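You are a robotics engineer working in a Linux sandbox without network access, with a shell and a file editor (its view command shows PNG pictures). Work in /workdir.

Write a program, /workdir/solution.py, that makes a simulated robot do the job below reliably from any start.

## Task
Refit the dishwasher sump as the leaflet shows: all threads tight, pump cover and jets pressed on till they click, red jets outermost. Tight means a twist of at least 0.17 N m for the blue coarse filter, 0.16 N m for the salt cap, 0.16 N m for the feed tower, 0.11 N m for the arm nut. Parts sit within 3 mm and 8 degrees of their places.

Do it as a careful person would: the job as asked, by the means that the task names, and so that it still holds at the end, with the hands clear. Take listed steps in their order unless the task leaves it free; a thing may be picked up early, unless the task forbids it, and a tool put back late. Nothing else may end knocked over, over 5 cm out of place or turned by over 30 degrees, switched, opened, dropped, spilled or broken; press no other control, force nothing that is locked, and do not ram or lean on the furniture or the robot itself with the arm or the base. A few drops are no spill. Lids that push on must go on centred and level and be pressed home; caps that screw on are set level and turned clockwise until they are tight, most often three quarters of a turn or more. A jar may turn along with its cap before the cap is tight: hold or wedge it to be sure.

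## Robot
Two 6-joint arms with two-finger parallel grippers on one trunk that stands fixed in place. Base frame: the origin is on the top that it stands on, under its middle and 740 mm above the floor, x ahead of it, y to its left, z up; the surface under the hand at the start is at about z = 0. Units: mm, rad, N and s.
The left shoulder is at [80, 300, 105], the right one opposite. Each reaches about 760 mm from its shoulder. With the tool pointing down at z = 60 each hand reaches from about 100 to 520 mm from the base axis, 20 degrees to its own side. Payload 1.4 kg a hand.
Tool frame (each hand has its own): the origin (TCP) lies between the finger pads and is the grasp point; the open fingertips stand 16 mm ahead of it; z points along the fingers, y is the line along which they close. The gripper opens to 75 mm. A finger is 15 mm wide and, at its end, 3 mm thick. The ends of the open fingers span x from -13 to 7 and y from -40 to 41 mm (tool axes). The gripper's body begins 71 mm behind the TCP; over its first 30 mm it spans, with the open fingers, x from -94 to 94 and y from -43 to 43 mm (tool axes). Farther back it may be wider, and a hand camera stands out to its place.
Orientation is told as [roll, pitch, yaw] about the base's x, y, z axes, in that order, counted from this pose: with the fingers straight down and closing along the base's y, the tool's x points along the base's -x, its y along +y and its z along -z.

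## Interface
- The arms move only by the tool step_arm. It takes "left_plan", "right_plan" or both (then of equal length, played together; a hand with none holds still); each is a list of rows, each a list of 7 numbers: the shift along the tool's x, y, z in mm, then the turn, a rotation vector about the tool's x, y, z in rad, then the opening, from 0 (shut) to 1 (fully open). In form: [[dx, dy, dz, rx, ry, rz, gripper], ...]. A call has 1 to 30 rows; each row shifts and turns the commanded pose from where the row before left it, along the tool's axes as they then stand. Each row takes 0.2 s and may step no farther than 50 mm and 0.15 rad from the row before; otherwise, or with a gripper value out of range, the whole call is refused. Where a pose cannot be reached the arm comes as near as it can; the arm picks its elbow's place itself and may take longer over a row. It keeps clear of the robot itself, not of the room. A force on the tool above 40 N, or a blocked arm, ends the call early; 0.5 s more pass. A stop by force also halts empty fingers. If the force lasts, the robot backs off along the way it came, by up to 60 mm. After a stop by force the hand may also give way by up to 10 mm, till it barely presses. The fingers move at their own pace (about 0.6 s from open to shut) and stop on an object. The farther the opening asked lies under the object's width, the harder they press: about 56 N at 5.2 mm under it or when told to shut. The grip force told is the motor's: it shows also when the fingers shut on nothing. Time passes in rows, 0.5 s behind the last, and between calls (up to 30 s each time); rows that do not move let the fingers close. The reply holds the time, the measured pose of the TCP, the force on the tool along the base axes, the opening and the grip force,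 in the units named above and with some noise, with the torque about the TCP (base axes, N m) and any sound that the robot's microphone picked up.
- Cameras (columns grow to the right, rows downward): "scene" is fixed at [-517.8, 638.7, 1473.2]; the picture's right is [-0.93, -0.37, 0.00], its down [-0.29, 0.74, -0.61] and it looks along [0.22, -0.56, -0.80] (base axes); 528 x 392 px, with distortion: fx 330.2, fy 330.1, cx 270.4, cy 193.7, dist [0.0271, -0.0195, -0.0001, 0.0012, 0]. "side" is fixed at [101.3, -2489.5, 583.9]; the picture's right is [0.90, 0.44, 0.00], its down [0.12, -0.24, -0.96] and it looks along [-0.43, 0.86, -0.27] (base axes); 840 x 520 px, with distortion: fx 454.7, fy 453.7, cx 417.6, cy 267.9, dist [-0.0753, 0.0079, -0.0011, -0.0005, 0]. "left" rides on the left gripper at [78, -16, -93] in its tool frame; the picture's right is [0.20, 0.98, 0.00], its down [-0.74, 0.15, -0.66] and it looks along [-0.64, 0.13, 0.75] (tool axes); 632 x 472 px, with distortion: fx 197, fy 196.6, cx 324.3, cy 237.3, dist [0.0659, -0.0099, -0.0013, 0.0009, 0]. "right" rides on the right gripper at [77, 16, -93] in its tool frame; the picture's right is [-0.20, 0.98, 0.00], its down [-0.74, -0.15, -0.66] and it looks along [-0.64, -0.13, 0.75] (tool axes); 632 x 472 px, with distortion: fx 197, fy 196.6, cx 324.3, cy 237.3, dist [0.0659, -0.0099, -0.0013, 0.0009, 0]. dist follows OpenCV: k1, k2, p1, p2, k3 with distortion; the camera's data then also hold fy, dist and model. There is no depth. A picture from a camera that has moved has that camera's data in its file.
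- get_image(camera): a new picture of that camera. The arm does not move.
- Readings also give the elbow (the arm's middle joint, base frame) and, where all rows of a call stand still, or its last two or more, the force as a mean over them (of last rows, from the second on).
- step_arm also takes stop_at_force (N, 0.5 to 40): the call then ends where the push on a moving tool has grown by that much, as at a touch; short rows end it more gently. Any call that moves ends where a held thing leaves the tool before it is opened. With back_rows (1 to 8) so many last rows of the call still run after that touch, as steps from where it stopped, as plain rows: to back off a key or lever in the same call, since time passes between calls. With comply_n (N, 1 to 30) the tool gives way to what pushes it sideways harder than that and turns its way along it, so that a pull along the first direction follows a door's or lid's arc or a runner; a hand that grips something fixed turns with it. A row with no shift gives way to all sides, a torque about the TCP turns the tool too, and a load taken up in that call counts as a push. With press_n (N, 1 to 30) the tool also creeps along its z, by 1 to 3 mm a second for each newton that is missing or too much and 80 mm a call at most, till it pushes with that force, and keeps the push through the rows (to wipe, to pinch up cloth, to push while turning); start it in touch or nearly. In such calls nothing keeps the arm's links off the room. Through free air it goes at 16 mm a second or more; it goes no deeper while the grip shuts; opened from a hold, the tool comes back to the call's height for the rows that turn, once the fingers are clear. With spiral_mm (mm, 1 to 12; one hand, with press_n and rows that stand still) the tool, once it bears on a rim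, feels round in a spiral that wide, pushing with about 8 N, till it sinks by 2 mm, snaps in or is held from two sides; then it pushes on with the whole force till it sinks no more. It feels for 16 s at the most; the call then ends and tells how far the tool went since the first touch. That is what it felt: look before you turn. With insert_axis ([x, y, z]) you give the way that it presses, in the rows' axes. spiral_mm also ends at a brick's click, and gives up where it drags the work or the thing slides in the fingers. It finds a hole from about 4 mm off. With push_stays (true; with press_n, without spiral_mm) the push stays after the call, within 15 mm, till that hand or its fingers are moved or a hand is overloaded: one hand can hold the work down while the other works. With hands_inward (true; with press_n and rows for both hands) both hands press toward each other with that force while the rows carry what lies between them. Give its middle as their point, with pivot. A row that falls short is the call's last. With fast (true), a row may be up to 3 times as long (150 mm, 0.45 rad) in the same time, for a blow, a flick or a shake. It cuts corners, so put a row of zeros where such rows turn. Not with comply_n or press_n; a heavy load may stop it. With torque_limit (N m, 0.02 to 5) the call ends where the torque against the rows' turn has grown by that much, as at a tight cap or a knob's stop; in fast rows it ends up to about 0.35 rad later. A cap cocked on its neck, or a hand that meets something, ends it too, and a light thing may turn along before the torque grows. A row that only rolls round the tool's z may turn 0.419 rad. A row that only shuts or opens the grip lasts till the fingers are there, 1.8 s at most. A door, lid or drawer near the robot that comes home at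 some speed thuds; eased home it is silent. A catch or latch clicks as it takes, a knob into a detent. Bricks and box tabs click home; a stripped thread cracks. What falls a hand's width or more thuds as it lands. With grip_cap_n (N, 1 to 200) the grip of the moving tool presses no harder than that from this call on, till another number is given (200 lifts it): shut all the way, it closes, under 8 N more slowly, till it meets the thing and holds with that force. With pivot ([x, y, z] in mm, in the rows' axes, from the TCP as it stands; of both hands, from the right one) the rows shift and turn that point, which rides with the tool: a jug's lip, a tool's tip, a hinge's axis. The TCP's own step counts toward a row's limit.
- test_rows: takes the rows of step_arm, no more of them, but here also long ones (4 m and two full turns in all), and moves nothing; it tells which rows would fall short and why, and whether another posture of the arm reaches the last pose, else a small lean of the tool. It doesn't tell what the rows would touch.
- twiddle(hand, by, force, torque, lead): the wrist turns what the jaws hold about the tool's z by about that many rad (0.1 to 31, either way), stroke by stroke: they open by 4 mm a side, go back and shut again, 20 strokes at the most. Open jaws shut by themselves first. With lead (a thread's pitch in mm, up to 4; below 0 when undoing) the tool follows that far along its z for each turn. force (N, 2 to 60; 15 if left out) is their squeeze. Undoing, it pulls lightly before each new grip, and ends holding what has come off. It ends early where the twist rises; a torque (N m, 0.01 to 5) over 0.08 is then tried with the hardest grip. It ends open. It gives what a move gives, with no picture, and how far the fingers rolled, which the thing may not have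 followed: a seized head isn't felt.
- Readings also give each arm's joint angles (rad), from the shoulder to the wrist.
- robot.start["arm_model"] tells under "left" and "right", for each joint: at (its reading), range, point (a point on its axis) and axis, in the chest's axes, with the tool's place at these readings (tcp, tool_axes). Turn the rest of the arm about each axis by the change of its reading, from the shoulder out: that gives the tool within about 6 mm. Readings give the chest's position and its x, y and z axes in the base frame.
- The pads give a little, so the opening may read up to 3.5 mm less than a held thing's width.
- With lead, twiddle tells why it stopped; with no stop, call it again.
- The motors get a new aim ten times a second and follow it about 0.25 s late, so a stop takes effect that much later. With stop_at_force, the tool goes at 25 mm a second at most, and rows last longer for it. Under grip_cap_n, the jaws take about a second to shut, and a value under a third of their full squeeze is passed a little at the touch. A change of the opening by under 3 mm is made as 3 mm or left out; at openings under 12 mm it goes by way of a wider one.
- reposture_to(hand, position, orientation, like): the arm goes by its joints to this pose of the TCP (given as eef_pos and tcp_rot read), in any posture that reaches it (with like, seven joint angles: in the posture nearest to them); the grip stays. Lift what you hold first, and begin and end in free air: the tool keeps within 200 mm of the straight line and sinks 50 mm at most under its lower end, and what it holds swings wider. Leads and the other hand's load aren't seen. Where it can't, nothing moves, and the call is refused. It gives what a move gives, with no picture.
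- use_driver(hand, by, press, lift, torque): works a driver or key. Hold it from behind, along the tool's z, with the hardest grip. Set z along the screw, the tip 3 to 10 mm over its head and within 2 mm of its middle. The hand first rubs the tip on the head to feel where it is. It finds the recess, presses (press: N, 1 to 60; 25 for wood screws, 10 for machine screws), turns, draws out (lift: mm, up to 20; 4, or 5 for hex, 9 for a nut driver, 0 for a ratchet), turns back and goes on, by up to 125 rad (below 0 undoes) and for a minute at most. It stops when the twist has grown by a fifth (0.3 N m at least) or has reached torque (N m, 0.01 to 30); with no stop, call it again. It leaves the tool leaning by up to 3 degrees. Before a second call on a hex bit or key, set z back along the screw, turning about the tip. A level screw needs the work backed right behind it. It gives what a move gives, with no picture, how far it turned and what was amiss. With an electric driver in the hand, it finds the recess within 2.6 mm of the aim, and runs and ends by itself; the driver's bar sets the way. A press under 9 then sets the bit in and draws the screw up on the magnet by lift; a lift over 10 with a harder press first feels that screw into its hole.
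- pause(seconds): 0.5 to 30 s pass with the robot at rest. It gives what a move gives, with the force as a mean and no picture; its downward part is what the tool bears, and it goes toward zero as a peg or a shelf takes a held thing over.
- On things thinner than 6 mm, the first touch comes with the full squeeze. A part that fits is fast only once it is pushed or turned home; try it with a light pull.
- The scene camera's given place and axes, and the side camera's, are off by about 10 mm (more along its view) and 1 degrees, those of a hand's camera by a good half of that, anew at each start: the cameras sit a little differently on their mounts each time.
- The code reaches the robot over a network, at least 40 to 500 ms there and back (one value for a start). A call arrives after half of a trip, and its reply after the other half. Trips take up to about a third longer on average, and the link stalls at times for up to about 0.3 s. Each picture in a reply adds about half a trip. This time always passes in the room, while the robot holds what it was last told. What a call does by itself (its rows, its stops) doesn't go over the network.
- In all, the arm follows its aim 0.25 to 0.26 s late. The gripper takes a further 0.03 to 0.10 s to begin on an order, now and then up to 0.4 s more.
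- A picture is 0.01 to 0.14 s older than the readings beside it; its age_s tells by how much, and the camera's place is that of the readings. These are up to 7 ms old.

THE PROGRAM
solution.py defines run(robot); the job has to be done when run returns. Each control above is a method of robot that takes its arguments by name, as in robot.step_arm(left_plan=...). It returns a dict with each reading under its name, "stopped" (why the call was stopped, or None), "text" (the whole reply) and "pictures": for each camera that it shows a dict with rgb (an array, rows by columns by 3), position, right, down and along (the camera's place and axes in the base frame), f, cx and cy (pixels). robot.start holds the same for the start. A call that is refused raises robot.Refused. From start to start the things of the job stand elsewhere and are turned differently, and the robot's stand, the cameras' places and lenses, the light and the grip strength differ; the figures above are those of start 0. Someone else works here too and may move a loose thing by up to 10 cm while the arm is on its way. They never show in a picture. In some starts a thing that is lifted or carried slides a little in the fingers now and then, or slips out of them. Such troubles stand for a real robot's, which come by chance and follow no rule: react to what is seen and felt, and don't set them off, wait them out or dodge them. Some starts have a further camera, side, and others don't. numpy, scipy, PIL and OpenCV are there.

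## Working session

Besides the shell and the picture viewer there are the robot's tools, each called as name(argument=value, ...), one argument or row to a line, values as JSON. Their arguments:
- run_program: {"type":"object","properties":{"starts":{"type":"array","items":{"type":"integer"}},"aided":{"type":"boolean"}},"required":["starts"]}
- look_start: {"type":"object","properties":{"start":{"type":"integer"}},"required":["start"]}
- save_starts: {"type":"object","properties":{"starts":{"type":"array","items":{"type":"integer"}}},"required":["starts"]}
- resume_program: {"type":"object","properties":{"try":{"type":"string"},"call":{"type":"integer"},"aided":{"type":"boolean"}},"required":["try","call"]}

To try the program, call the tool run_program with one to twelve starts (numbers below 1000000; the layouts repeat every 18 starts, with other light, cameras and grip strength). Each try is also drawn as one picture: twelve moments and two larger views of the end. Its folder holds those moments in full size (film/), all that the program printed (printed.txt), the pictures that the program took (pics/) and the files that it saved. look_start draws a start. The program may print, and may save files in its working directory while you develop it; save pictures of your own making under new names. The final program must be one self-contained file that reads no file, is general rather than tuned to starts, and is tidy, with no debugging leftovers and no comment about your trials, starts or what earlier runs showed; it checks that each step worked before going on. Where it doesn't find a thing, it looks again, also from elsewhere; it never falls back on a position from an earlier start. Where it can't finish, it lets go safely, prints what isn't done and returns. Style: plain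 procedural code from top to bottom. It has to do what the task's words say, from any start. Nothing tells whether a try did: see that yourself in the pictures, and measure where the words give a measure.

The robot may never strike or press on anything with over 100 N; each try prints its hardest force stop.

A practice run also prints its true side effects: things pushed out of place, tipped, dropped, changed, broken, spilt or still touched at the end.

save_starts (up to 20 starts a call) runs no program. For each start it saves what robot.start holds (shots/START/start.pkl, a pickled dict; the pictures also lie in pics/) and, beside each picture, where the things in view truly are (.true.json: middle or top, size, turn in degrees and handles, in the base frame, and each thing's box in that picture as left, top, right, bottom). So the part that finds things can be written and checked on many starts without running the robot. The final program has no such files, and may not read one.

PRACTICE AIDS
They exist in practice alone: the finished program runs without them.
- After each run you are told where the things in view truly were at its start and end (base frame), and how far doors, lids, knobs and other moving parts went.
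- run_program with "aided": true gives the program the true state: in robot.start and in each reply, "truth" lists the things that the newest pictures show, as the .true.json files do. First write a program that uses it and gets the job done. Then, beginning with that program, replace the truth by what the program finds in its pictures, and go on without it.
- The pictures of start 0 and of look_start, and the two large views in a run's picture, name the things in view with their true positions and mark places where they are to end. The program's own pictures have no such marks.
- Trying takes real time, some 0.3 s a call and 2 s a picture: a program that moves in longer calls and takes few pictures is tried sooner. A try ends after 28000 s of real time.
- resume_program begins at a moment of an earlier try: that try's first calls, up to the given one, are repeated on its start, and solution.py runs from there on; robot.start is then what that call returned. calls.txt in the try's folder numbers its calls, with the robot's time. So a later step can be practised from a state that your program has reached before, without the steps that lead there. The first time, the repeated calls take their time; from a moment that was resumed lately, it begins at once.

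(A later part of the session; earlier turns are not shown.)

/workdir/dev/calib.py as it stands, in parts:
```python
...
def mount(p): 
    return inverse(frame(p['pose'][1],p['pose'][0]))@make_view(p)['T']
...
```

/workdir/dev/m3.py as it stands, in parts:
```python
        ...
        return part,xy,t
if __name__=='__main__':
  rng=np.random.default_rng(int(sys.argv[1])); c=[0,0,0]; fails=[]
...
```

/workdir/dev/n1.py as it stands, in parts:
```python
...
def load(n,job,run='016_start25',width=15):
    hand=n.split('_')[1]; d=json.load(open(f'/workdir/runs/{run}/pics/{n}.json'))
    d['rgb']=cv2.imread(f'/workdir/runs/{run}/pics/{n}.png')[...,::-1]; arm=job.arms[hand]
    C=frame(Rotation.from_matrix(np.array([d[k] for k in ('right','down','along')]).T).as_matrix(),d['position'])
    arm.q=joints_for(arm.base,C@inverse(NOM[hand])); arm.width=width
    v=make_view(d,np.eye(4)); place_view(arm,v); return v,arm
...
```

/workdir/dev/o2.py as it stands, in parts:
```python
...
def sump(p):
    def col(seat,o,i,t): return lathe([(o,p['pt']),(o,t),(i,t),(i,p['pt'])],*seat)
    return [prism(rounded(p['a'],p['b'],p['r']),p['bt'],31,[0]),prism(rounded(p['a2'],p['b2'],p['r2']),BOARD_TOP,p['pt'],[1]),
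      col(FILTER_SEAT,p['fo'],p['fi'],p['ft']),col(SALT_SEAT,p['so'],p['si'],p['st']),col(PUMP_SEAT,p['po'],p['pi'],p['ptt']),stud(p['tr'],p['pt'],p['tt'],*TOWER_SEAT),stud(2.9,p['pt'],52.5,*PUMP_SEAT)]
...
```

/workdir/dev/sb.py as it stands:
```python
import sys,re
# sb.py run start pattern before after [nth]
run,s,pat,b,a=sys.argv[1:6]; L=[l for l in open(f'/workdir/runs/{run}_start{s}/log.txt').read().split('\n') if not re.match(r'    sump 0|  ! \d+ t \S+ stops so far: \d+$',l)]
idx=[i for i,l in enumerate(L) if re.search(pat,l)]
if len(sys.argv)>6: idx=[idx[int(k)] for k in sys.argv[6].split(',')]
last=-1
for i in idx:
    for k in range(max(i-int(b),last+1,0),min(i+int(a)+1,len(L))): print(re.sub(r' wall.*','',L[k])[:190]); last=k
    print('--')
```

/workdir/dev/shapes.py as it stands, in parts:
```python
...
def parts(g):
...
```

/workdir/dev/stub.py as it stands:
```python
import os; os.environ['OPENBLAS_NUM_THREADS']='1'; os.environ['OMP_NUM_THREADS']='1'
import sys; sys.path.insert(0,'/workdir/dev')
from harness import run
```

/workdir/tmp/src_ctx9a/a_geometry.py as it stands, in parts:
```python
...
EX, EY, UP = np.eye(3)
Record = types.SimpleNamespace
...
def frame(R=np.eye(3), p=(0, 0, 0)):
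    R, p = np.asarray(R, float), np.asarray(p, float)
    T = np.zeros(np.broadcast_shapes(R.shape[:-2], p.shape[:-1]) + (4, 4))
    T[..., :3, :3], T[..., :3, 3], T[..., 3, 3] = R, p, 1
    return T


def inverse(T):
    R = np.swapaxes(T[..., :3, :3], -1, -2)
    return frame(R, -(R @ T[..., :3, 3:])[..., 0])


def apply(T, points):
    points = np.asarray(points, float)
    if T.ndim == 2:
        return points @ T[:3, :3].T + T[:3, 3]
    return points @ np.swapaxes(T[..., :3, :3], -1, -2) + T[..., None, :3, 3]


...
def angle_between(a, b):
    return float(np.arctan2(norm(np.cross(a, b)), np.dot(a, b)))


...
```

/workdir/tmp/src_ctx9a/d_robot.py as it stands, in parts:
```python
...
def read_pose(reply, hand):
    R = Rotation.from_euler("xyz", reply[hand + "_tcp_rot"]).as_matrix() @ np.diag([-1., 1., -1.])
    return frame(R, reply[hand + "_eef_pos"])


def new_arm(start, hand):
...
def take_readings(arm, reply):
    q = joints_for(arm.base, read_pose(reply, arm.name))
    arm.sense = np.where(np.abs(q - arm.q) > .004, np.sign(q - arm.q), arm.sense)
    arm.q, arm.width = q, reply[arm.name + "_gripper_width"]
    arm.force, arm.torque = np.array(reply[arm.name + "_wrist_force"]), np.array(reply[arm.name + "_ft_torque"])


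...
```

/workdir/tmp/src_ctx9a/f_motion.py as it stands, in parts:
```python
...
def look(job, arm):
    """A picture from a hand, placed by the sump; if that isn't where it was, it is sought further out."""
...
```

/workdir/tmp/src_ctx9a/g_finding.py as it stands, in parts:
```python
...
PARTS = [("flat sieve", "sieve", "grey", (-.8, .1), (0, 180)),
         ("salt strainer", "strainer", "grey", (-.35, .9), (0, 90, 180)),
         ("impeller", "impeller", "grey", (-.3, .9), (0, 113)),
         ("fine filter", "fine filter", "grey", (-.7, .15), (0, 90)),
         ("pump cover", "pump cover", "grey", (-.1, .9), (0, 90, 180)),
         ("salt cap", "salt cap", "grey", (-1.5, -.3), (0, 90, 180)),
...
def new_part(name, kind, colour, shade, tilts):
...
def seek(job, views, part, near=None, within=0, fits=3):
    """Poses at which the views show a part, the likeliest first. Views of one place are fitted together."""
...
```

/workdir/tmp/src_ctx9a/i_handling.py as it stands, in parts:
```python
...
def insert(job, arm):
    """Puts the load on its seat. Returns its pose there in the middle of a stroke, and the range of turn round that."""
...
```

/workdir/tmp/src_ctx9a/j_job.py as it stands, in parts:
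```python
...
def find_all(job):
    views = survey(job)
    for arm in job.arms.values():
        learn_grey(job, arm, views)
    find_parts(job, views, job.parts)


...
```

```bash
cd /workdir; python dev/sb.py 022 61 SETBACK 12 14; python dev/sb.py 022 87 SETBACK 14 6;  python dev/sb.py 022 65 "PART salt strainer" 0 14
```

```text
  support [-1.6 0.7 -0.4 -0.1 0.2 0.0] 0.69 38 2
      #87 p96 support 0.69: mine-true [-1.3 0.8 -0.8] true [422.0, 60.0, 87.0] tilt 0 yaw -65.0 [35.0, 139.0]
  on seat snug [-0.1 -0.7 -1.0] 0.61 free [-0.1 -0.9 -1.1] 0.57 0.62 255 miss 0.74
      #88 p96 seat 0.61: mine-true [-1.2 0.2 -1.7] true [422.0, 60.0, 119.0] tilt 0 yaw -90.0 [106.0, 131.0]
KEEP 446
PART arm nut call 446 t 792.30
  inspect [139.9 310.2 11.4] left ((0.51 [140.8 310.3 13.0] 0.48))
      #89 p98 inspect 0.51: mine-true [-2.2 1.5 3.0] true [148.0, 312.0, 10.0] tilt 0 yaw 9.0 [0.0, 20.0]
      #90 p98 inspect 0.51: mine-true [-2.2 1.5 3.0] true [148.0, 312.0, 10.0] tilt 0 yaw 9.0 [0.0, 20.0]
  plan left 1002.78 lean 35.00 30.60 joints (0.25 -0.23 2.51 1.44 0.06 3.07) False
  plan left 1002.78 lean 35.00 30.60 joints (0.25 -0.23 2.51 1.44 0.06 3.07) False
  askew 0 1000.00 32.00 [-0.9 0.2 0.3 -0.3 -0.5 -0.8 -0.0 -0.8 0.6]
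SETBACK arm nut no hand can take it where it lies
  support [-0.1 1.0 -0.7 -0.0 0.2 0.2] 0.68 267 2
      #91 p100 support 0.68: mine-true [-0.0 1.0 -1.4] true [422.0, 60.0, 119.0] tilt 0 yaw -90.0 [106.0, 131.0]
  inspect [140.8 310.3 12.6] left ((0.51 [141.0 310.5 12.6] 0.22))
      #92 p102 inspect 0.51: mine-true [-2.3 0.7 2.6] true [148.0, 312.0, 10.0] tilt 0 yaw 9.0 [0.0, 20.0]
      #93 p102 inspect 0.51: mine-true [-2.3 0.7 2.6] true [148.0, 312.0, 10.0] tilt 0 yaw 9.0 [0.0, 20.0]
  plan left 10.04 lean -35.00 30.60 joints (0.28 0.19 2.35 1.18 0.04 -0.05) True
  again [0.2 0.3 0.2] 0.63 77 0.85
      #94 p103 again 0.63: mine-true [-2.0 0.9 2.4] true [148.0, 312.0, 10.0] tilt 0 yaw 9.0 [0.0, 20.0]
  again [0.5 0.5 -0.1] 0.66 91 0.84
      #95 p104 again 0.66: mine-true [-1.5 1.4 2.2] true [148.0, 312.0, 10.0] tilt 0 yaw 9.0 [0.0, 20.0]
  far [-1.7 0.4 3.9] q [27.9 18.4 233.3 119.8 3.8 -4.5] want [27.5 19.0 234.4 117.8 3.3 -5.1] aim [27.4 19.7 235.1 117.7 3.1 -5.1] F [0.9 0.4 6.1]
  grip left miss [-1.7 0.4 3.9] width 28.40 30.60 F [1.8 -0.7 3.9]
  load [0.3 -0.4 -0.5 0.5 0.2 0.3] 0.74 70 y -0.43
      #96 p105 load 0.74: mine-true [-2.4 1.7 2.2] true [160.0, 315.0, 45.0] tilt 0 yaw 9.0 [34.0, 55.0]
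--
    stroke 368.02 [52.0 56.3] tz 0.73 F [0.3 -1.7 4.3] [-0.3 -0.4 -0.5] False
  on seat snug [-0.3 -0.1 0.5] 0.62 free [0.3 0.6 -0.1] 1.09 0.62 82 miss 0.30
      #60 p72 seat 0.62: mine-true [-0.5 -0.2 0.0] true [382.0, 192.0, 63.0] tilt 0 yaw -62.0 [37.0, 89.0]
KEEP 304
PART feed tower call 304 t 507.60
  inspect [319.6 459.2 29.3] left ((0.68 [321.6 459.0 31.2] 91.23) (0.67 [321.5 458.8 31.3] 91.17) (0.67 [321.5 458.7 31.3] 91.14) (0.67 [321.5 458.7 31.4] 91.17))
      #61 p74 inspect 0.68: mine-true [0.2 1.5 3.2] true [321.0, 457.0, 28.0] tilt 91 yaw -17.0 [8.0, 49.0]
      #62 p74 inspect 0.68: mine-true [0.2 1.5 3.2] true [321.0, 457.0, 28.0] tilt 91 yaw -17.0 [8.0, 49.0]
  plan left 5.34 lean 50.00 16.20 joints (-0.07 0.34 2.12 0.98 -0.72 1.49) False
  again [-0.9 -0.9 0.9] 0.65 188 0.99
      #63 p75 again 0.65: mine-true [-0.7 0.6 3.0] true [321.0, 457.0, 28.0] tilt 91 yaw -17.0 [8.0, 49.0]
  again [-0.8 1.1 -0.7] 0.64 221 0.94
      #64 p76 again 0.64: mine-true [-1.1 1.6 2.1] true [321.0, 457.0, 28.0] tilt 91 yaw -17.0 [8.0, 49.0]
  far [-1.1 0.2 5.5] q [-8.5 33.1 212.0 99.9 -72.3 147.7] want [-7.8 35.0 212.5 98.2 -73.2 146.8] aim [-7.6 35.4 213.2 98.0 -73.4 146.8] F [-2.2 -5.0 12.5]
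SETBACK feed tower the hand did not get down to it
  inspect [320.3 459.1 30.1] left ((0.69 [319.9 457.5 31.8] 91.01) (0.69 [319.9 457.5 31.7] 91.01) (0.69 [319.8 457.5 31.8] 90.99) (0.69 [319.8 457.5 31.8] 90.99))
      #65 p80 inspect 0.69: mine-true [-2.9 1.0 3.8] true [321.0, 457.0, 28.0] tilt 91 yaw -17.0 [8.0, 49.0]
      #66 p80 inspect 0.69: mine-true [-2.9 1.0 3.8] true [321.0, 457.0, 28.0] tilt 91 yaw -17.0 [8.0, 49.0]
  plan left 5.67 lean 45.00 16.20 joints (-0.12 0.20 2.33 0.69 -0.81 1.43) False
  again [0.5 0.1 0.8] 0.63 190 0.97
      #67 p81 again 0.63: mine-true [-2.0 1.0 3.6] true [321.0, 457.0, 28.0] tilt 91 yaw -17.0 [8.0, 49.0]
--
  again [-0.2 1.5 -1.5] 0.58 218 0.96
      #68 p82 again 0.58: mine-true [-2.0 2.5 2.0] true [321.0, 457.0, 28.0] tilt 91 yaw -17.0 [8.0, 49.0]
  far [-1.6 -0.8 5.5] q [-12.3 20.8 231.5 71.1 -81.6 142.7] want [-11.3 22.9 231.9 69.0 -82.2 141.8] aim [-11.2 23.1 232.2 68.9 -82.4 141.8] F [-6.1 -6.8 14.8]
SETBACK feed tower the hand did not get down to it
  inspect [320.8 459.0 30.0] left ((0.73 [320.7 458.4 30.7] 91.21) (0.73 [320.7 458.4 30.7] 91.24) (0.72 [320.7 458.4 30.7] 91.22) (0.72 [320.7 458.4 30.7] 91.21))
      #69 p86 inspect 0.73: mine-true [-2.4 2.7 2.7] true [321.0, 457.0, 28.0] tilt 91 yaw -17.0 [8.0, 49.0]
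      #70 p86 inspect 0.73: mine-true [-2.4 2.7 2.7] true [321.0, 457.0, 28.0] tilt 91 yaw -17.0 [8.0, 49.0]
  plan left 5.63 lean -60.00 34.20 joints (0.35 0.03 2.18 0.71 -0.53 -1.15) True
  again [1.3 1.3 -0.2] 0.57 145 0.96
      #71 p87 again 0.57: mine-true [-1.0 3.9 1.8] true [321.0, 457.0, 28.0] tilt 91 yaw -17.0 [8.0, 49.0]
--
    press 19 [-3.8 2.8 -12.9] F [0.1 -1.1 14.5] 1
  support [-0.3 1.1 -0.6 0.3 0.1 -0.8] 0.66 105 2
      #155 p154 support 0.66: mine-true [-0.2 0.0 -1.3] true [422.0, 111.0, 119.0] tilt 0 yaw -93.0 [106.0, 131.0]
  on seat snug [-0.2 -0.0 0.5] 0.71 free [-0.9 0.5 1.0] 1.14 0.72 68 miss 0.16
      #156 p154 seat 0.71: mine-true [1.0 -0.3 -0.5] true [415.0, -14.0, 131.0] tilt 0 yaw -89.0 [122.0, 140.0]
KEEP 734
PART spray arm call 734 t 1305.50
PART red jet call 734 t 1305.50
  inspect [515.7 -120.4 10.6] right ((0.62 [523.4 -117.6 1.2] 89.63))
      #157 p156 inspect 0.62: mine-true [7.7 -0.8 -6.8] true [515.0, -117.0, 8.0] tilt 90 yaw 92.0 [-3.0, 19.0]
      #158 p156 inspect 0.62: mine-true [7.7 -0.8 -6.8] true [515.0, -117.0, 8.0] tilt 90 yaw 92.0 [-3.0, 19.0]
  plan left 1002.60 lean 20.00 15.80 joints (-0.58 1.63 0.23 2.42 0.54 -0.25) False
  plan left 1002.60 lean 20.00 15.80 joints (-0.58 1.63 0.23 2.42 0.54 -0.25) False
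  askew 0 1000.00 22.00 [0.0 -0.8 0.5 0.0 0.5 0.8 -1.0 -0.0 0.0]
SETBACK red jet no hand can take it where it lies
  support [0.0 -0.1 -0.2 0.5 -0.2 -1.0] 0.62 156 2
      #159 p158 support 0.62: mine-true [0.1 -1.2 -0.9] true [422.0, 111.0, 119.0] tilt 0 yaw -93.0 [106.0, 131.0]
  inspect [523.3 -117.8 1.9] right ((0.60 [517.4 -115.7 7.4] 90.01) (0.60 [517.4 -115.7 7.4] 90.00) (0.60 [517.4 -115.7 7.4] 90.00) (0.59 [517.4 -115.7 7.4] 90.02))
      #160 p160 inspect 0.60: mine-true [0.7 -1.7 -0.6] true [515.0, -117.0, 8.0] tilt 90 yaw 92.0 [-3.0, 19.0]
      #161 p160 inspect 0.60: mine-true [0.7 -1.7 -0.6] true [515.0, -117.0, 8.0] tilt 90 yaw 92.0 [-3.0, 19.0]
  plan right 8.23 lean 110.00 15.80 joints (0.38 0.84 1.05 1.00 0.10 0.35) True
--
PART salt strainer call 45 t 90.30
  inspect [345.2 -208.9 23.3] right ((0.89 [345.8 -208.7 24.0] 0.37) (0.89 [345.9 -208.7 24.0] 0.26) (0.89 [345.8 -208.7 24.0] 0.39) (0.89 [345.8 -208.7 24.0] 0.29))
      #8 p21 inspect 0.89: mine-true [-0.4 -1.1 0.0] true [343.0, -205.0, 24.0] tilt 0 yaw -90.0 [11.0, 36.0]
      #9 p21 inspect 0.89: mine-true [-0.4 -1.1 0.0] true [343.0, -205.0, 24.0] tilt 0 yaw -90.0 [11.0, 36.0]
  plan right 2.70 lean 15.00 36.40 joints (0.30 0.09 2.04 0.78 -0.06 -0.12) False
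  again [-0.3 -0.1 -0.1] 0.76 124 0.93
      #10 p22 again 0.76: mine-true [-0.6 -1.2 -0.2] true [343.0, -205.0, 24.0] tilt 0 yaw -90.0 [11.0, 36.0]
  again [0.5 0.6 -0.3] 0.76 150 0.93
      #11 p23 again 0.76: mine-true [-0.1 -0.6 -0.5] true [343.0, -205.0, 24.0] tilt 0 yaw -90.0 [11.0, 36.0]
  grip right miss [-1.5 0.4 -0.5] width 34.80 36.40 F [-1.2 -0.2 -0.4]
  load [-1.9 -0.1 1.4 0.3 -1.3 -0.1] 0.60 127 y -0.07
      #12 p24 load 0.60: mine-true [1.3 -0.7 -1.3] true [339.0, -207.0, 65.0] tilt 0 yaw -90.0 [52.0, 77.0]
  load [-0.6 -0.2 0.4 0.4 -0.5 -0.1] 0.58 128 y -0.31
      #13 p25 load 0.58: mine-true [2.8 0.5 -2.0] true [433.0, -90.0, 70.0] tilt 1 yaw -94.0 [57.0, 82.0]
  hover [-0.2 0.5 15.3] 0.22 rim 13.00 bearing 0.00
--
```

```bash
cd /workdir; cat src/d_robot.py src/f_motion.py
```

```text
from c_vision import *

# ---------------------------------------------------------------- where the hands truly are

# An arm's errors: base shift and turn, joint offsets, sag under gravity, backlash, tool shift and turn,
# and a rest that changes with posture.
BASE, OFFSET, SAG, BACKLASH, TOOL, REST = [slice(6 * i, 6 * i + 6) for i in range(6)]
ERROR_SPREAD = np.r_[20, 20, 6, .012, .012, .04, [.03] * 3, [.045] * 3, 1e-4, .018, .016, .04, .04, .01, [.001] * 6,
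                     [1.5] * 3, [.006] * 3, [.45] * 3, [.0023] * 3]
FRICTION_LAG = np.array([.005, .010, .011, .008, .005, .003])
STIFFNESS = np.array([80., 80, 80, 10, 10, 10])


class Unfinished(Exception):
    """The job cannot go on."""


class Setback(Exception):
    """A step went wrong and has to be begun again."""


def read_pose(reply, hand):
    R = Rotation.from_euler("xyz", reply[hand + "_tcp_rot"]).as_matrix() @ np.diag([-1., 1., -1.])
    return frame(R, reply[hand + "_eef_pos"])


def new_arm(start, hand):
    side = 1 if hand == "left" else -1
    base = np.array([60., 300. * side + start["chest position"][1], 0.])
    q = joints_for(base, read_pose(start, hand))
    return Record(name=hand, side=side, base=base, q=q, aim=q, aim_checks=2, sense=np.zeros(6), opening=75., width=75.,
                  errors=np.zeros(36), cov=np.diag(ERROR_SPREAD ** 2), seen_q=q, mount=None, grey=(.15, -.05),
                  load=None, held=None, force=np.zeros(3), torque=np.zeros(3))


def take_readings(arm, reply):
    q = joints_for(arm.base, read_pose(reply, arm.name))
    arm.sense = np.where(np.abs(q - arm.q) > .004, np.sign(q - arm.q), arm.sense)
    arm.q, arm.width = q, reply[arm.name + "_gripper_width"]
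    arm.force, arm.torque = np.array(reply[arm.name + "_wrist_force"]), np.array(reply[arm.name + "_ft_torque"])


def gravity_levers(arm, q):
    T, points, axes = forward(arm.base, q)
    weight = T[..., :3, 3] - T[..., :3, :3] @ (44, 0, 110)
    return (np.cross(weight[..., None, :] - points, -UP) * axes).sum(-1) / 1000


def joint_errors(arm, q):
    return arm.errors[OFFSET] + arm.errors[SAG] * gravity_levers(arm, q) + arm.errors[BACKLASH] * arm.sense


def end_errors(arm):
    """The base's and the tool's errors as frames."""
    foot = frame(p=arm.base)
    return nudged(foot, arm.errors[BASE]) @ inverse(foot), nudged(np.eye(4), arm.errors[TOOL] + arm.errors[REST])


def true_pose(arm, q=None):
    q = arm.q if q is None else q
    base, tool = end_errors(arm)
    return base @ forward(arm.base, q + joint_errors(arm, q))[0] @ tool


def joints_to(arm, T):
    """The joint readings at which the tool truly is at T."""
    base, tool = end_errors(arm)
    q = joints_for(arm.base, inverse(base) @ T @ inverse(tool))
    return q - joint_errors(arm, q - arm.errors[OFFSET])


def error_jacobian(arm, point, q):
    """How each error shifts and turns the hand, taken at a point."""
    def twists(axes, through):
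        return np.vstack([np.cross(axes, point - through).T, axes.T])

    def rigid(R, origin):
        return np.hstack([np.vstack([R, 0 * R]), twists(R.T, origin)])

    T, points, axes = forward(arm.base, q + joint_errors(arm, q))
    joints, tool = twists(axes, points), rigid(T[:3, :3], T[:3, 3])
    return np.hstack([rigid(np.eye(3), arm.base), joints, joints * gravity_levers(arm, q), joints * arm.sense, tool, tool])


def calibrate_mount(arm, pictures):
    """Finds the camera's place on the hand from the open fingers, which stay sharp in the mean of its pictures."""
    first, pose = pictures[0]
    axes = Rotation.from_matrix(np.array([first[k] for k in ("right", "down", "along")]).T).as_matrix()
    given = inverse(pose) @ frame(axes, first["position"])
    view = make_view({**first, "rgb": np.mean([p["rgb"] for p, _ in pictures], 0)}, np.eye(4))
    fingers, T0 = finger_wires(75, -arm.side), inverse(given)
    lever = np.eye(6)
    lever[:3, 3:] = np.cross(np.eye(3), -T0[:3, 3]).T
    prior = lever.T @ np.diag(np.r_[[6.] * 3, [.01] * 3] ** -2) @ lever
    best = max((fit([view], fingers, T0, prior, shift=shift, reaches=reaches, seed=seed)
                for seed in range(3) for shift, reaches in ((0, (18, 10, 5, 3)), (30, (12, 6, 3)))), key=lambda f: f.score)
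    arm.mount = inverse(best.T)


def locate_view(job, arm, view, learn=True):
    """Sets a view's place from the sump in it, and learns the arm's errors and the sump's drift from that."""
    kept = np.ones(36)
    kept[REST] = np.exp(-norm(arm.q - arm.seen_q) ** 2 / 0.3 ** 2) * 0.9
    arm.errors, arm.seen_q = arm.errors * kept, arm.q
    arm.cov = arm.cov * np.outer(kept, kept) + np.diag((1 - kept ** 2) * ERROR_SPREAD ** 2)
    place_view(arm, view)
    H = -error_jacobian(arm, job.sump[:3, 3], arm.q)
    cov = H @ arm.cov @ H.T + job.drift
    G = error_jacobian(arm, view.T[:3, 3], arm.q)
    doubt = np.sqrt(np.diag(G @ arm.cov @ G.T + job.drift))
    pixels = view.f[0] * (norm(doubt[3:]) + norm(doubt[:3]) / 250)
    shift, reaches = (40, (14, 8, 4)) if pixels > 25 else (16, (8, 4)) if pixels > 7 else (0, (4,))
    prior = np.linalg.inv(2 * cov)
    found = fit([view], SUMP, job.sump, prior, bodies(job), shift, reaches)
    if found.count < 80 or found.score < 0.45:
        return found
    information = 0.15 * found.information
    share = np.linalg.inv(np.eye(6) + information @ cov)
    pull = share @ (0.15 * (found.information + prior) @ difference(found.T, job.sump))
    arm.errors = arm.errors + arm.cov @ H.T @ pull
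    move_sump(job, nudged(job.sump, job.drift @ pull))
    if learn:
        arm.cov = arm.cov - arm.cov @ H.T @ share @ information @ H @ arm.cov
        job.drift = job.drift - job.drift @ share @ information @ job.drift
    place_view(arm, view)
    return found


def move_sump(job, T):
    for part in job.parts:
        if part.seated:
            part.T = T @ inverse(job.sump) @ part.T
    job.sump = T


def allow_drift(job, distance):
    """The sump stands loose on its board, so it may have slid this far."""
    job.drift = job.drift + np.diag([1, 1, 0, 0, 0, 1e-4]) * distance ** 2


def place_view(arm, view):
    view.arm, view.q, view.tool = arm, arm.q, true_pose(arm)
    view.T, view.blockers = view.tool @ arm.mount, [(gripper_solids(arm.width), view.tool)]


def bodies(job, without=None):
    """Shapes and poses of the parts whose places are known."""
    return [(part.shape, part.T) for part in job.parts if part.T is not None and part is not without]


def find_sump(views, places):
    """Tries places for the sump against all views and fits the best; None where it is not seen."""
    def merit(view, T):
        P, tangent = visible_edges(view, SUMP, T, pixels=5.)
        return len(P) * max(best_shift(view, *edge_geometry(view, T, P, tangent)[:2], 24)[1] - 0.25, 0) if len(P) > 50 else 0

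    merits = np.array([[merit(view, T) for view in views] for T in places])
    tries = []
    for i in np.argsort(-merits.sum(1))[:3]:
        for k in np.argsort(-merits[i])[:2]:
            view = views[k]
            found = fit([view], SUMP, places[i], [40, 40, 15, .06, .06, .08], shift=30, reaches=(14, 8, 4))
            tries.append(((found.score - 0.35) * found.count, found, view))
    _, found, view = max(tries, key=lambda t: t[0])
    if found.score < 0.45 or found.count < 80:
        return None
    level = swung(found.T, view.T[:3, 3], turn_vector(places[0][:3, :3] @ found.T[:3, :3].T))
    return shifted(level, -level[2, 3] * UP)
from e_room import *

# ---------------------------------------------------------------- moving


def listen(job, reply):
    job.clicks += len(re.findall(r"heard:.*(snap|click)", reply["text"]))
    return reply


def send(job, arm, aims, **options):
    """Plays commanded joint angles as rows, and returns the last reply."""
    for first in range(0, len(aims), 30):
        chunk = np.vstack([arm.aim, aims[first:first + 30]])
        poses = forward(arm.base, chunk)[0]
        steps = inverse(poses[:-1]) @ poses[1:]
        rows = np.c_[steps[:, :3, 3], turn_vector(steps[:, :3, :3]), np.full(len(steps), arm.opening / 75)]
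        reply = listen(job, job.robot.step_arm(**{arm.name + "_plan": rows.round(6).tolist()}, **options))
        take_readings(arm, reply)
        arm.aim = chunk[-1]
        reply["short"] = "out of reach" in reply["text"]
        if "on the row's line" in reply["text"]:
            along = in_steps(arm, chunk, 2)
            arm.aim = along[norm(along - arm.q).argmin()]
        elif reply["stopped"] or reply["short"]:
            arm.aim, arm.aim_checks = arm.q, 0
        if reply["stopped"] or reply["short"]:
            break
    if arm.load:
        arm.load.T = true_pose(arm) @ arm.held
        if arm.opening == 0 and (arm.width < 3 or "left the tool" in reply["text"]):
            raise Setback("it slipped out of the fingers")
    return reply


def in_steps(arm, qs, pace):
    """Cuts a path of joint angles into rows of about even length."""
    fine = np.vstack([np.linspace(a, b, 12)[:-1] for a, b in zip(qs, qs[1:])] + [qs[-1]])
    poses = forward(arm.base, fine)[0]
    steps = inverse(poses[:-1]) @ poses[1:]
    effort = np.r_[0, np.cumsum(np.maximum(norm(steps[:, :3, 3]), 350 * norm(turn_vector(steps[:, :3, :3]))) + 1e-6)]
    at = np.linspace(0, effort[-1], int(effort[-1] / pace) + 2)
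    return np.stack([np.interp(at, effort, fine[:, j]) for j in range(6)], 1)


def follow(job, arm, qs, pace=36, down=None, **options):
    """Moves through joint readings, leading each joint by its friction lag.

    With down, the hand is in touch and bears down with that many newtons. In free air, the miss at the end
    corrects what is taken to be the commanded pose.
    """
    path = in_steps(arm, [arm.q, *np.clip(qs, JOINT_LOW + 0.02, JOINT_HIGH - 0.02)], pace)
    aims = path[1:] + FRICTION_LAG * np.tanh(np.diff(path, axis=0) * min(len(path) - 1, 4) / 0.005)
    if down:
        T, points, axes = forward(arm.base, path[1:])
        levers = apply(T, [arm.held[:3, 3] if arm.load else 14 * UP]) - points
        aims = aims - np.cross(axes, levers)[..., 2] * down / 1000 / STIFFNESS
    aims = np.vstack([in_steps(arm, [a, b], 46)[1:] for a, b in zip([arm.aim, *aims], aims)])
    reply = send(job, arm, aims, **options)
    if down is None and not (reply["stopped"] or reply["short"]):
        arm.aim_checks += 1
        arm.aim = arm.aim + (arm.q - path[-1]).clip(-.06, .06) * max(1 / arm.aim_checks, 0.35)
    return reply


def line(arm, A, B):
    """Joint readings along the straight way between two tool poses."""
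    d = difference(B, A)
    count = int(max(norm(d[:3]) / 15, norm(d[3:]) / 0.08)) + 1
    return list(joints_to(arm, np.array([nudged(A, d * (i + 1) / count) for i in range(count)])))


def glide(job, arm, T, pace=20, down=None):
    return follow(job, arm, line(arm, true_pose(arm), T), pace, down)


def settle(job, arm, T, point, tolerance, tries=4):
    """Corrects the pose until a point of the tool frame is within the tolerance, sideways, of where T has it."""
    for _ in range(tries):
        now = true_pose(arm)
        miss = (apply(now, point) - apply(T, point)) * (1, 1, 0.4)
        if norm(miss) < tolerance and norm(difference(now, T)[3:]) < 0.03:
            break
        glide(job, arm, T)


def set_grip(job, arm, opening):
    arm.opening = float(np.clip(opening, 0, 75))
    send(job, arm, [arm.aim] * 2)


def take_picture(job, arm):
    return listen(job, job.robot.get_image(camera=arm.name))["pictures"][arm.name]


def look(job, arm):
    """A picture from a hand, placed by the sump; if that isn't where it was, it is sought further out."""
    view, drift = make_view(take_picture(job, arm), np.eye(4)), job.drift
    for slide in (0, 6, 25):
        allow_drift(job, slide)
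        found = locate_view(job, arm, view)
        note(job, "    sump", slide, found.count, found.score, difference(job.sump, job.board)[[0, 1, 5]] * (1, 1, 57.3))
        if found.count < 140 or found.score >= 0.45:
            return view
    job.drift = drift
    T = find_sump([view], [shifted(job.sump, (x, y, 0)) for x in range(-90, 91, 45) for y in range(-90, 91, 45)])
    if T is not None and norm((T - job.sump)[:3, 3]) > 15:
        move_sump(job, T)
        allow_drift(job, 20)
        locate_view(job, arm, view)
    return view


def polar_pose(arm, bearing, radius, height, pitch):
    """A pose round the arm's base; bearings, in degrees, count away from the other arm."""
    heading = np.radians(bearing) * arm.side
    return tool_frame(arm.base + (radius * np.cos(heading), radius * np.sin(heading), height), heading, np.radians(pitch))


SURVEY = [(0, 280, 240, 20), (-40, 280, 240, 20), (-65, 200, 185, 5), (-15, 160, 175, 5), (40, 160, 175, 5),
          (45, 280, 240, 20)]


def survey(job):
    """Looks over the bench with both hands, and from that learns their cameras' places and their errors."""
    shots = []
    for arm in job.arms.values():
        for place in SURVEY:
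            follow(job, arm, [joints_to(arm, polar_pose(arm, *place))])
            shots.append((arm, arm.q, arm.sense, take_picture(job, arm)))
        calibrate_mount(arm, [(picture, forward(arm.base, q)[0]) for a, q, _, picture in shots if a is arm])
    views = [make_view(picture, np.eye(4)) for *_, picture in shots]

    def at_shot(i):
        arm, arm.q, arm.sense, _ = shots[i]
        return arm

    for i, view in enumerate(views):
        place_view(at_shot(i), view)
    job.sump = job.board = find_sump(views, [frame(p=(x, y, 0)) for x in (350, 410) for y in range(-160, 361, 40)])
    if job.sump is None:
        raise Unfinished("the sump was not found")
    for i in sorted(range(len(views)), key=lambda i: -len(visible_edges(views[i], SUMP, job.sump)[0])):
        locate_view(job, at_shot(i), views[i])
    for i, view in enumerate(views):
        locate_view(job, at_shot(i), view, learn=False)
        view.slopes = None
    return views
```

```bash
cd /workdir; sed -n 40,70p runs/021_start65/calls.txt | cut -c1-200; python - <<'E'
import cv2,glob,os,numpy as np
fs=sorted(glob.glob('runs/021_start65/pics/*.png'),key=lambda f:int(os.path.basename(f).split('_')[0]))
fs=fs[19:51]
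ims=[]
for f in fs:
    im=cv2.resize(cv2.imread(f)[0:330,60:572],(384,248)); cv2.putText(im,os.path.basename(f),(5,20),0,0.6,(0,0,255),2); ims.append(im)
cv2.imwrite('tmp/a.png',np.vstack([np.hstack(ims[i:i+4]) for i in range(0,32,4)]))
E
```

```text
40 84.8 s step_arm
41 86.0 s step_arm
42 87.3 s step_arm
43 88.3 s step_arm
44 89.5 s step_arm
45 91.0 s step_arm
46 91.4 s get_image
47 95.6 s step_arm
48 98.9 s step_arm
49 99.3 s get_image
50 101.7 s step_arm
51 102.1 s get_image
52 107.9 s step_arm
53 111.5 s step_arm
54 111.8 s get_image
55 114.3 s step_arm
56 114.6 s get_image
57 120.5 s step_arm
58 123.3 s step_arm
59 123.6 s get_image
60 126.4 s step_arm
61 126.6 s get_image
62 130.1 s step_arm
63 130.4 s get_image
64 133.2 s step_arm
65 133.6 s get_image
66 139.7 s step_arm
67 142.8 s step_arm
68 143.0 s get_image
69 145.9 s step_arm
70 146.2 s get_image
```

View /workdir/tmp/a.png

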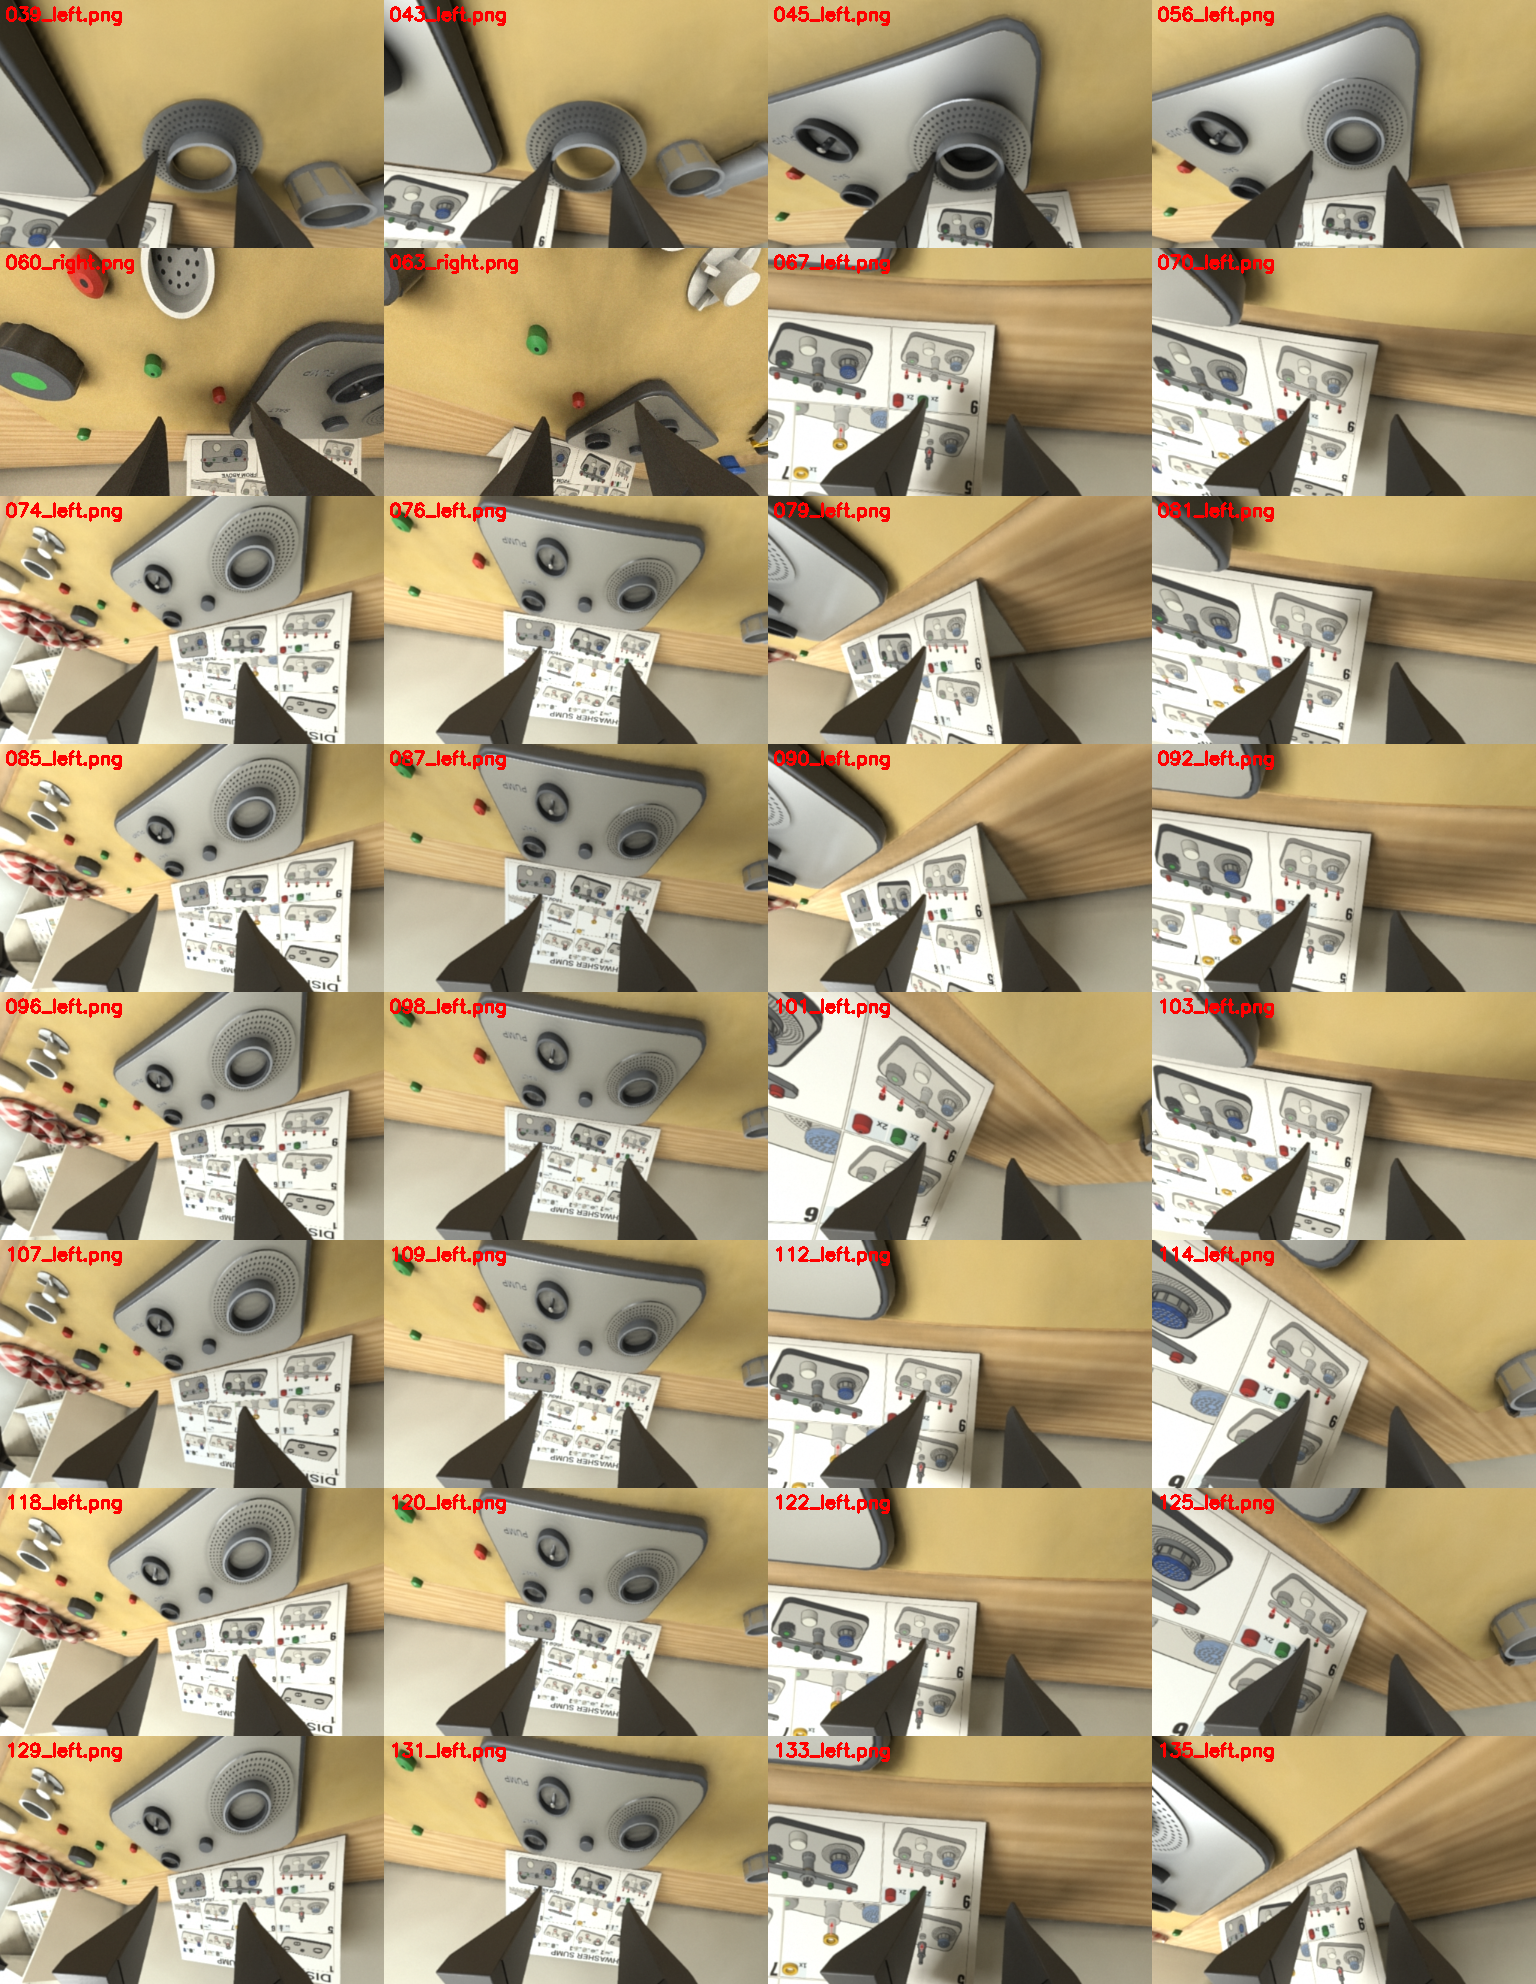

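```bash
cd /workdir; cat runs/021_start65/pics/067_left.json; echo; ls runs/021_start65/pics | head -40 | tr '\n' ' '; sed -n 1,60p dev/dbg.py; grep -n "def note\|def snap" -A4 src/*.py; cat dev/ed.py; cat dev/build.py
```

```text
{"position": [445.4, 208.6, 175.5], "right": [-0.0032, 0.9941, -0.1091], "down": [0.4791, 0.0972, 0.8723], "along": [0.8778, -0.0494, -0.4766], "f": 197.0, "cx": 324.3, "cy": 237.3, "fy": 196.6, "dist": [0.0659, -0.0099, -0.0013, 0.0009, 0], "model": "radial", "age_s": 0.014}
000_left.json 000_left.png 000_right.json 000_right.png 000_scene.json 000_scene.png 000_side.json 000_side.png 002_left.json 002_left.png 004_left.json 004_left.png 007_left.json 007_left.png 009_left.json 009_left.png 012_left.json 012_left.png 014_left.json 014_left.png 016_right.json 016_right.png 019_right.json 019_right.png 021_right.json 021_right.png 024_right.json 024_right.png 026_right.json 026_right.png 029_right.json 029_right.png 032_left.json 032_left.png 034_left.json 034_left.png 037_left.json 037_left.png 039_left.json 039_left.png import sys; sys.path.insert(0,'/workdir/src')
from f_motion import *
import pickle,time,os
np.set_printoptions(precision=1,suppress=True,linewidth=200)
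class Spy:
    """wraps robot: logs every call to log.txt"""
    def __init__(s,robot): s.r=robot; s.start=robot.start; s.Refused=robot.Refused; s.n=0; s.truth={}; s.note_truth(robot.start); s.f=open('log.txt','w'); s.pics=0; s.t=robot.start.get('t',0)
    def note_truth(s,r):
        for t in r.get('truth') or []:
            if 'tilt' in t and t['size'][0]<300: s.truth[t['name']+(str(round(t['centre'][0]/15))+','+str(round(t['centre'][1]/15)) if 'jet' in t['name'] else '')]=t
    def say(s,*a): print(*a,file=s.f,flush=True)
    def __getattr__(s,m):
        def f(**k):
            r=getattr(s.r,m)(**k); s.n+=1; s.note_truth(r); s.t=r.get('t',s.t)
            if m=='get_image': s.pics+=1
            else:
                ex=[l for l in r['text'].split('\n') if l and not l.startswith(('t:','left_','right_','chest','left joints','right joints','head','stops so far'))]
                if ex: s.say('  !',s.n,'t',s.t,' | '.join(ex))
            return r
        return f
def overlay(view,items,P,size,n=300):
    eye=view.T[:3,3]; d=np.asarray(P,float)-eye; D=norm(d); d/=D
    u=unit(np.cross(d,UP)); w=np.cross(d,u); gg=(np.mgrid[0:n,0:n]-n/2)*size/n
    uv=project(view,P+gg[1][...,None]*u+gg[0][...,None]*w).astype(np.float32)
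    im=cv2.remap(view.rgb,uv[...,0],uv[...,1],cv2.INTER_CUBIC)
    for k,(s,T) in enumerate(items):
        for q in apply(T,visible_edges(view,s,T,[o for j,o in enumerate(items) if j!=k])[0])-eye:
            if q@d>10: cv2.circle(im,tuple(((np.array([q@u,q@w])/(q@d)*D*n/size+n/2)*16).astype(int).clip(-99999,99999).tolist()),13,(255,0,255),-1,cv2.LINE_AA,4)
    return im
def sheet(ims,cols,name='/workdir/tmp/a.png',labels=None):
    H=max(i.shape[0] for i in ims);W=max(i.shape[1] for i in ims); o=np.zeros(((len(ims)+cols-1)//cols*H,cols*W,3),np.uint8)
    for k,i in enumerate(ims):
        i=np.ascontiguousarray(i).copy()
        if labels: cv2.putText(i,str(labels[k]),(4,14),0,0.45,(0,0,0),3); cv2.putText(i,str(labels[k]),(4,14),0,0.45,(255,255,0),1)
        o[k//cols*H:k//cols*H+i.shape[0],k%cols*W:k%cols*W+i.shape[1]]=i
    cv2.imwrite(name,o[...,::-1])
src/a_geometry.py:139:def note(job, *a):  # DEV
src/a_geometry.py-140-    if hasattr(job.robot, "note"): job.robot.note(*a)  # DEV
src/a_geometry.py-141-
src/a_geometry.py-142-
src/a_geometry.py:143:def snap(job, *a):  # DEV
src/a_geometry.py-144-    if hasattr(job.robot, "snap"): job.robot.snap(job, *a)  # DEV
class F:
    def __init__(s,f): s.p='/workdir/'+f; s.s=open(s.p).read()
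    def sub(s,a,b,n=1):
        assert s.s.count(a)==n,(s.p,a,s.s.count(a)); s.s=s.s.replace(a,b); s.w(); return s
    def between(s,a,b,new):
        i=s.s.index(a); j=s.s.index(b,i) if b else len(s.s); s.s=s.s[:i]+new+s.s[j:]; s.w(); return s
    def w(s): open(s.p,'w').write(s.s)
import glob,re,sys
head='''"""Refits a dishwasher sump with two arms.

The hand cameras find the sump and the loose parts by fitting their shapes to the pictures; the sump also serves to
correct the arms' readings. The parts then go on in the leaflet's order, each checked by a look, a twist or a click.
"""
'''
out=[]; imports=[]
for f in sorted(glob.glob('/workdir/src/[a-z]_*.py')):
    for l in open(f).read().rstrip('\n').split('\n'):
        s=l.strip()
        if re.match(r'from [a-z]_\w+ import \*',s) or s.endswith('# DEV') or re.match(r'(note|snap)\(',s): continue
        if s.startswith('from scipy'): imports.append(l); continue
        out.append(l.replace('# FINAL ',''))
    out+=['','']
t='\n'.join(out)
t=t.replace('import numpy as np\n','import numpy as np\n'+'\n'.join(sorted(set(imports)))+'\n',1)
t=re.sub(r'\n{4,}','\n\n\n',t).rstrip('\n')+'\n'
t=re.sub(r'(import \w+)\n\n\n# -',r'\1\n\n# -',t)
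open(sys.argv[1],'w').write(head+t)
```

```bash
cd /workdir; cat > dev/rp.py <<'E'
# offline replay of a run's pictures: readings are derived from the pictures' camera poses
import os; os.environ['OPENBLAS_NUM_THREADS']='1'
import sys,glob,json; sys.path.insert(0,'/workdir/dev')
from dbg import *
from j_job import *
import j_job
from scipy.spatial.transform import Rotation
def pic(f):
    j=json.load(open(f[:-3]+'json')); j['rgb']=cv2.imread(f)[...,::-1]; return j
def camT(j): return frame(Rotation.from_matrix(np.array([j[k] for k in ('right','down','along')]).T).as_matrix(),j['position'])
class Replay:
    Refused=ValueError
    def __init__(s,run,st):
        s.start=pickle.load(open(f'/workdir/shots/{st}/start.pkl','rb'))
        s.fs=[f for f in sorted(glob.glob(f'/workdir/runs/{run}_start{st}/pics/*.png'),key=lambda f:int(os.path.basename(f).split('_')[0])) if not os.path.basename(f).startswith('000')]
        s.mount={h:inverse(read_pose(s.start,h))@camT(s.start['pictures'][h]) for h in ('left','right')}; s.i=0
    def hand(s): return s.fs[s.i].split('_')[-1][:-4]
    def reading(s):
        h=s.hand(); T=camT(pic(s.fs[s.i]))@inverse(s.mount[h]); r=dict(s.start); r['text']=''; r['stopped']=None
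        r[h+'_eef_pos']=T[:3,3]; r[h+'_tcp_rot']=Rotation.from_matrix(T[:3,:3]@np.diag([-1.,1,-1])).as_euler('xyz'); return r
    def step_arm(s,**k): return s.reading()
    def get_image(s,camera):
        assert camera==s.hand(); s.i+=1; return dict(text='',pictures={camera:pic(s.fs[s.i-1])})
    def view(s,job,n):
        s.i=[int(os.path.basename(f).split('_')[0]) for f in s.fs].index(n); arm=job.arms[s.hand()]; take_readings(arm,s.reading()); return look(job,arm)
def begin(run,st):
    R=Replay(run,st)
    job=Record(robot=R,arms={h:new_arm(R.start,h) for h in ('left','right')},parts=[new_part(*e) for e in PARTS],sump=None,board=None,drift=np.zeros((6,6)),clicks=0,origin=None,rng=np.random.default_rng(0))
    find_all(job); return R,job
if __name__=='__main__':
    R,job=begin('021',65); print(job.sump[:3,3])
    for p in job.parts: print(p.name,round(p.score,2),[q.round() for q in p.places[:1]],len(p.places))
    p=job.parts[1]; print(np.array(p.places).round())
    for ns,pt in (((60,63),p.places[0]),((67,70),None),((79,81),None),((90,92),None),((101,103),None),((112,114),None)):
        vs=[R.view(job,n) for n in ns]
        if pt is None: pt=np.array([530,150,15.])
        for w,fits in ((50,12),(170,3)):
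            f=seek(job,vs,p,pt,w,fits); print(ns,w,[(round(x.score,2),apply(inverse(job.board),apply(x.T,p.middle)).round(),round(np.degrees(angle_between(x.T[:3,2],UP)))) for x in f[:3]])
E
ls shots | tr '\n' ' '
```

```text
0 1 10 11 12 13 14 15 16 17 2 3 4 5 6 7 8 9 
```

save_starts(
  starts=[65,67,73,79,87,61,58],
)

```text
shots/65: start.pkl, pics/000_scene.true.json, pics/000_right.true.json, pics/000_left.true.json, pics/000_side.true.json
shots/67: start.pkl, pics/000_scene.true.json, pics/000_right.true.json, pics/000_left.true.json, pics/000_side.true.json
shots/73: start.pkl, pics/000_scene.true.json, pics/000_right.true.json, pics/000_left.true.json, pics/000_side.true.json
shots/79: start.pkl, pics/000_scene.true.json, pics/000_right.true.json, pics/000_left.true.json, pics/000_side.true.json
shots/87: start.pkl, pics/000_scene.true.json, pics/000_right.true.json, pics/000_left.true.json, pics/000_side.true.json
shots/61: start.pkl, pics/000_scene.true.json, pics/000_right.true.json, pics/000_left.true.json, pics/000_side.true.json
shots/58: start.pkl, pics/000_scene.true.json, pics/000_right.true.json, pics/000_left.true.json, pics/000_side.true.json
```

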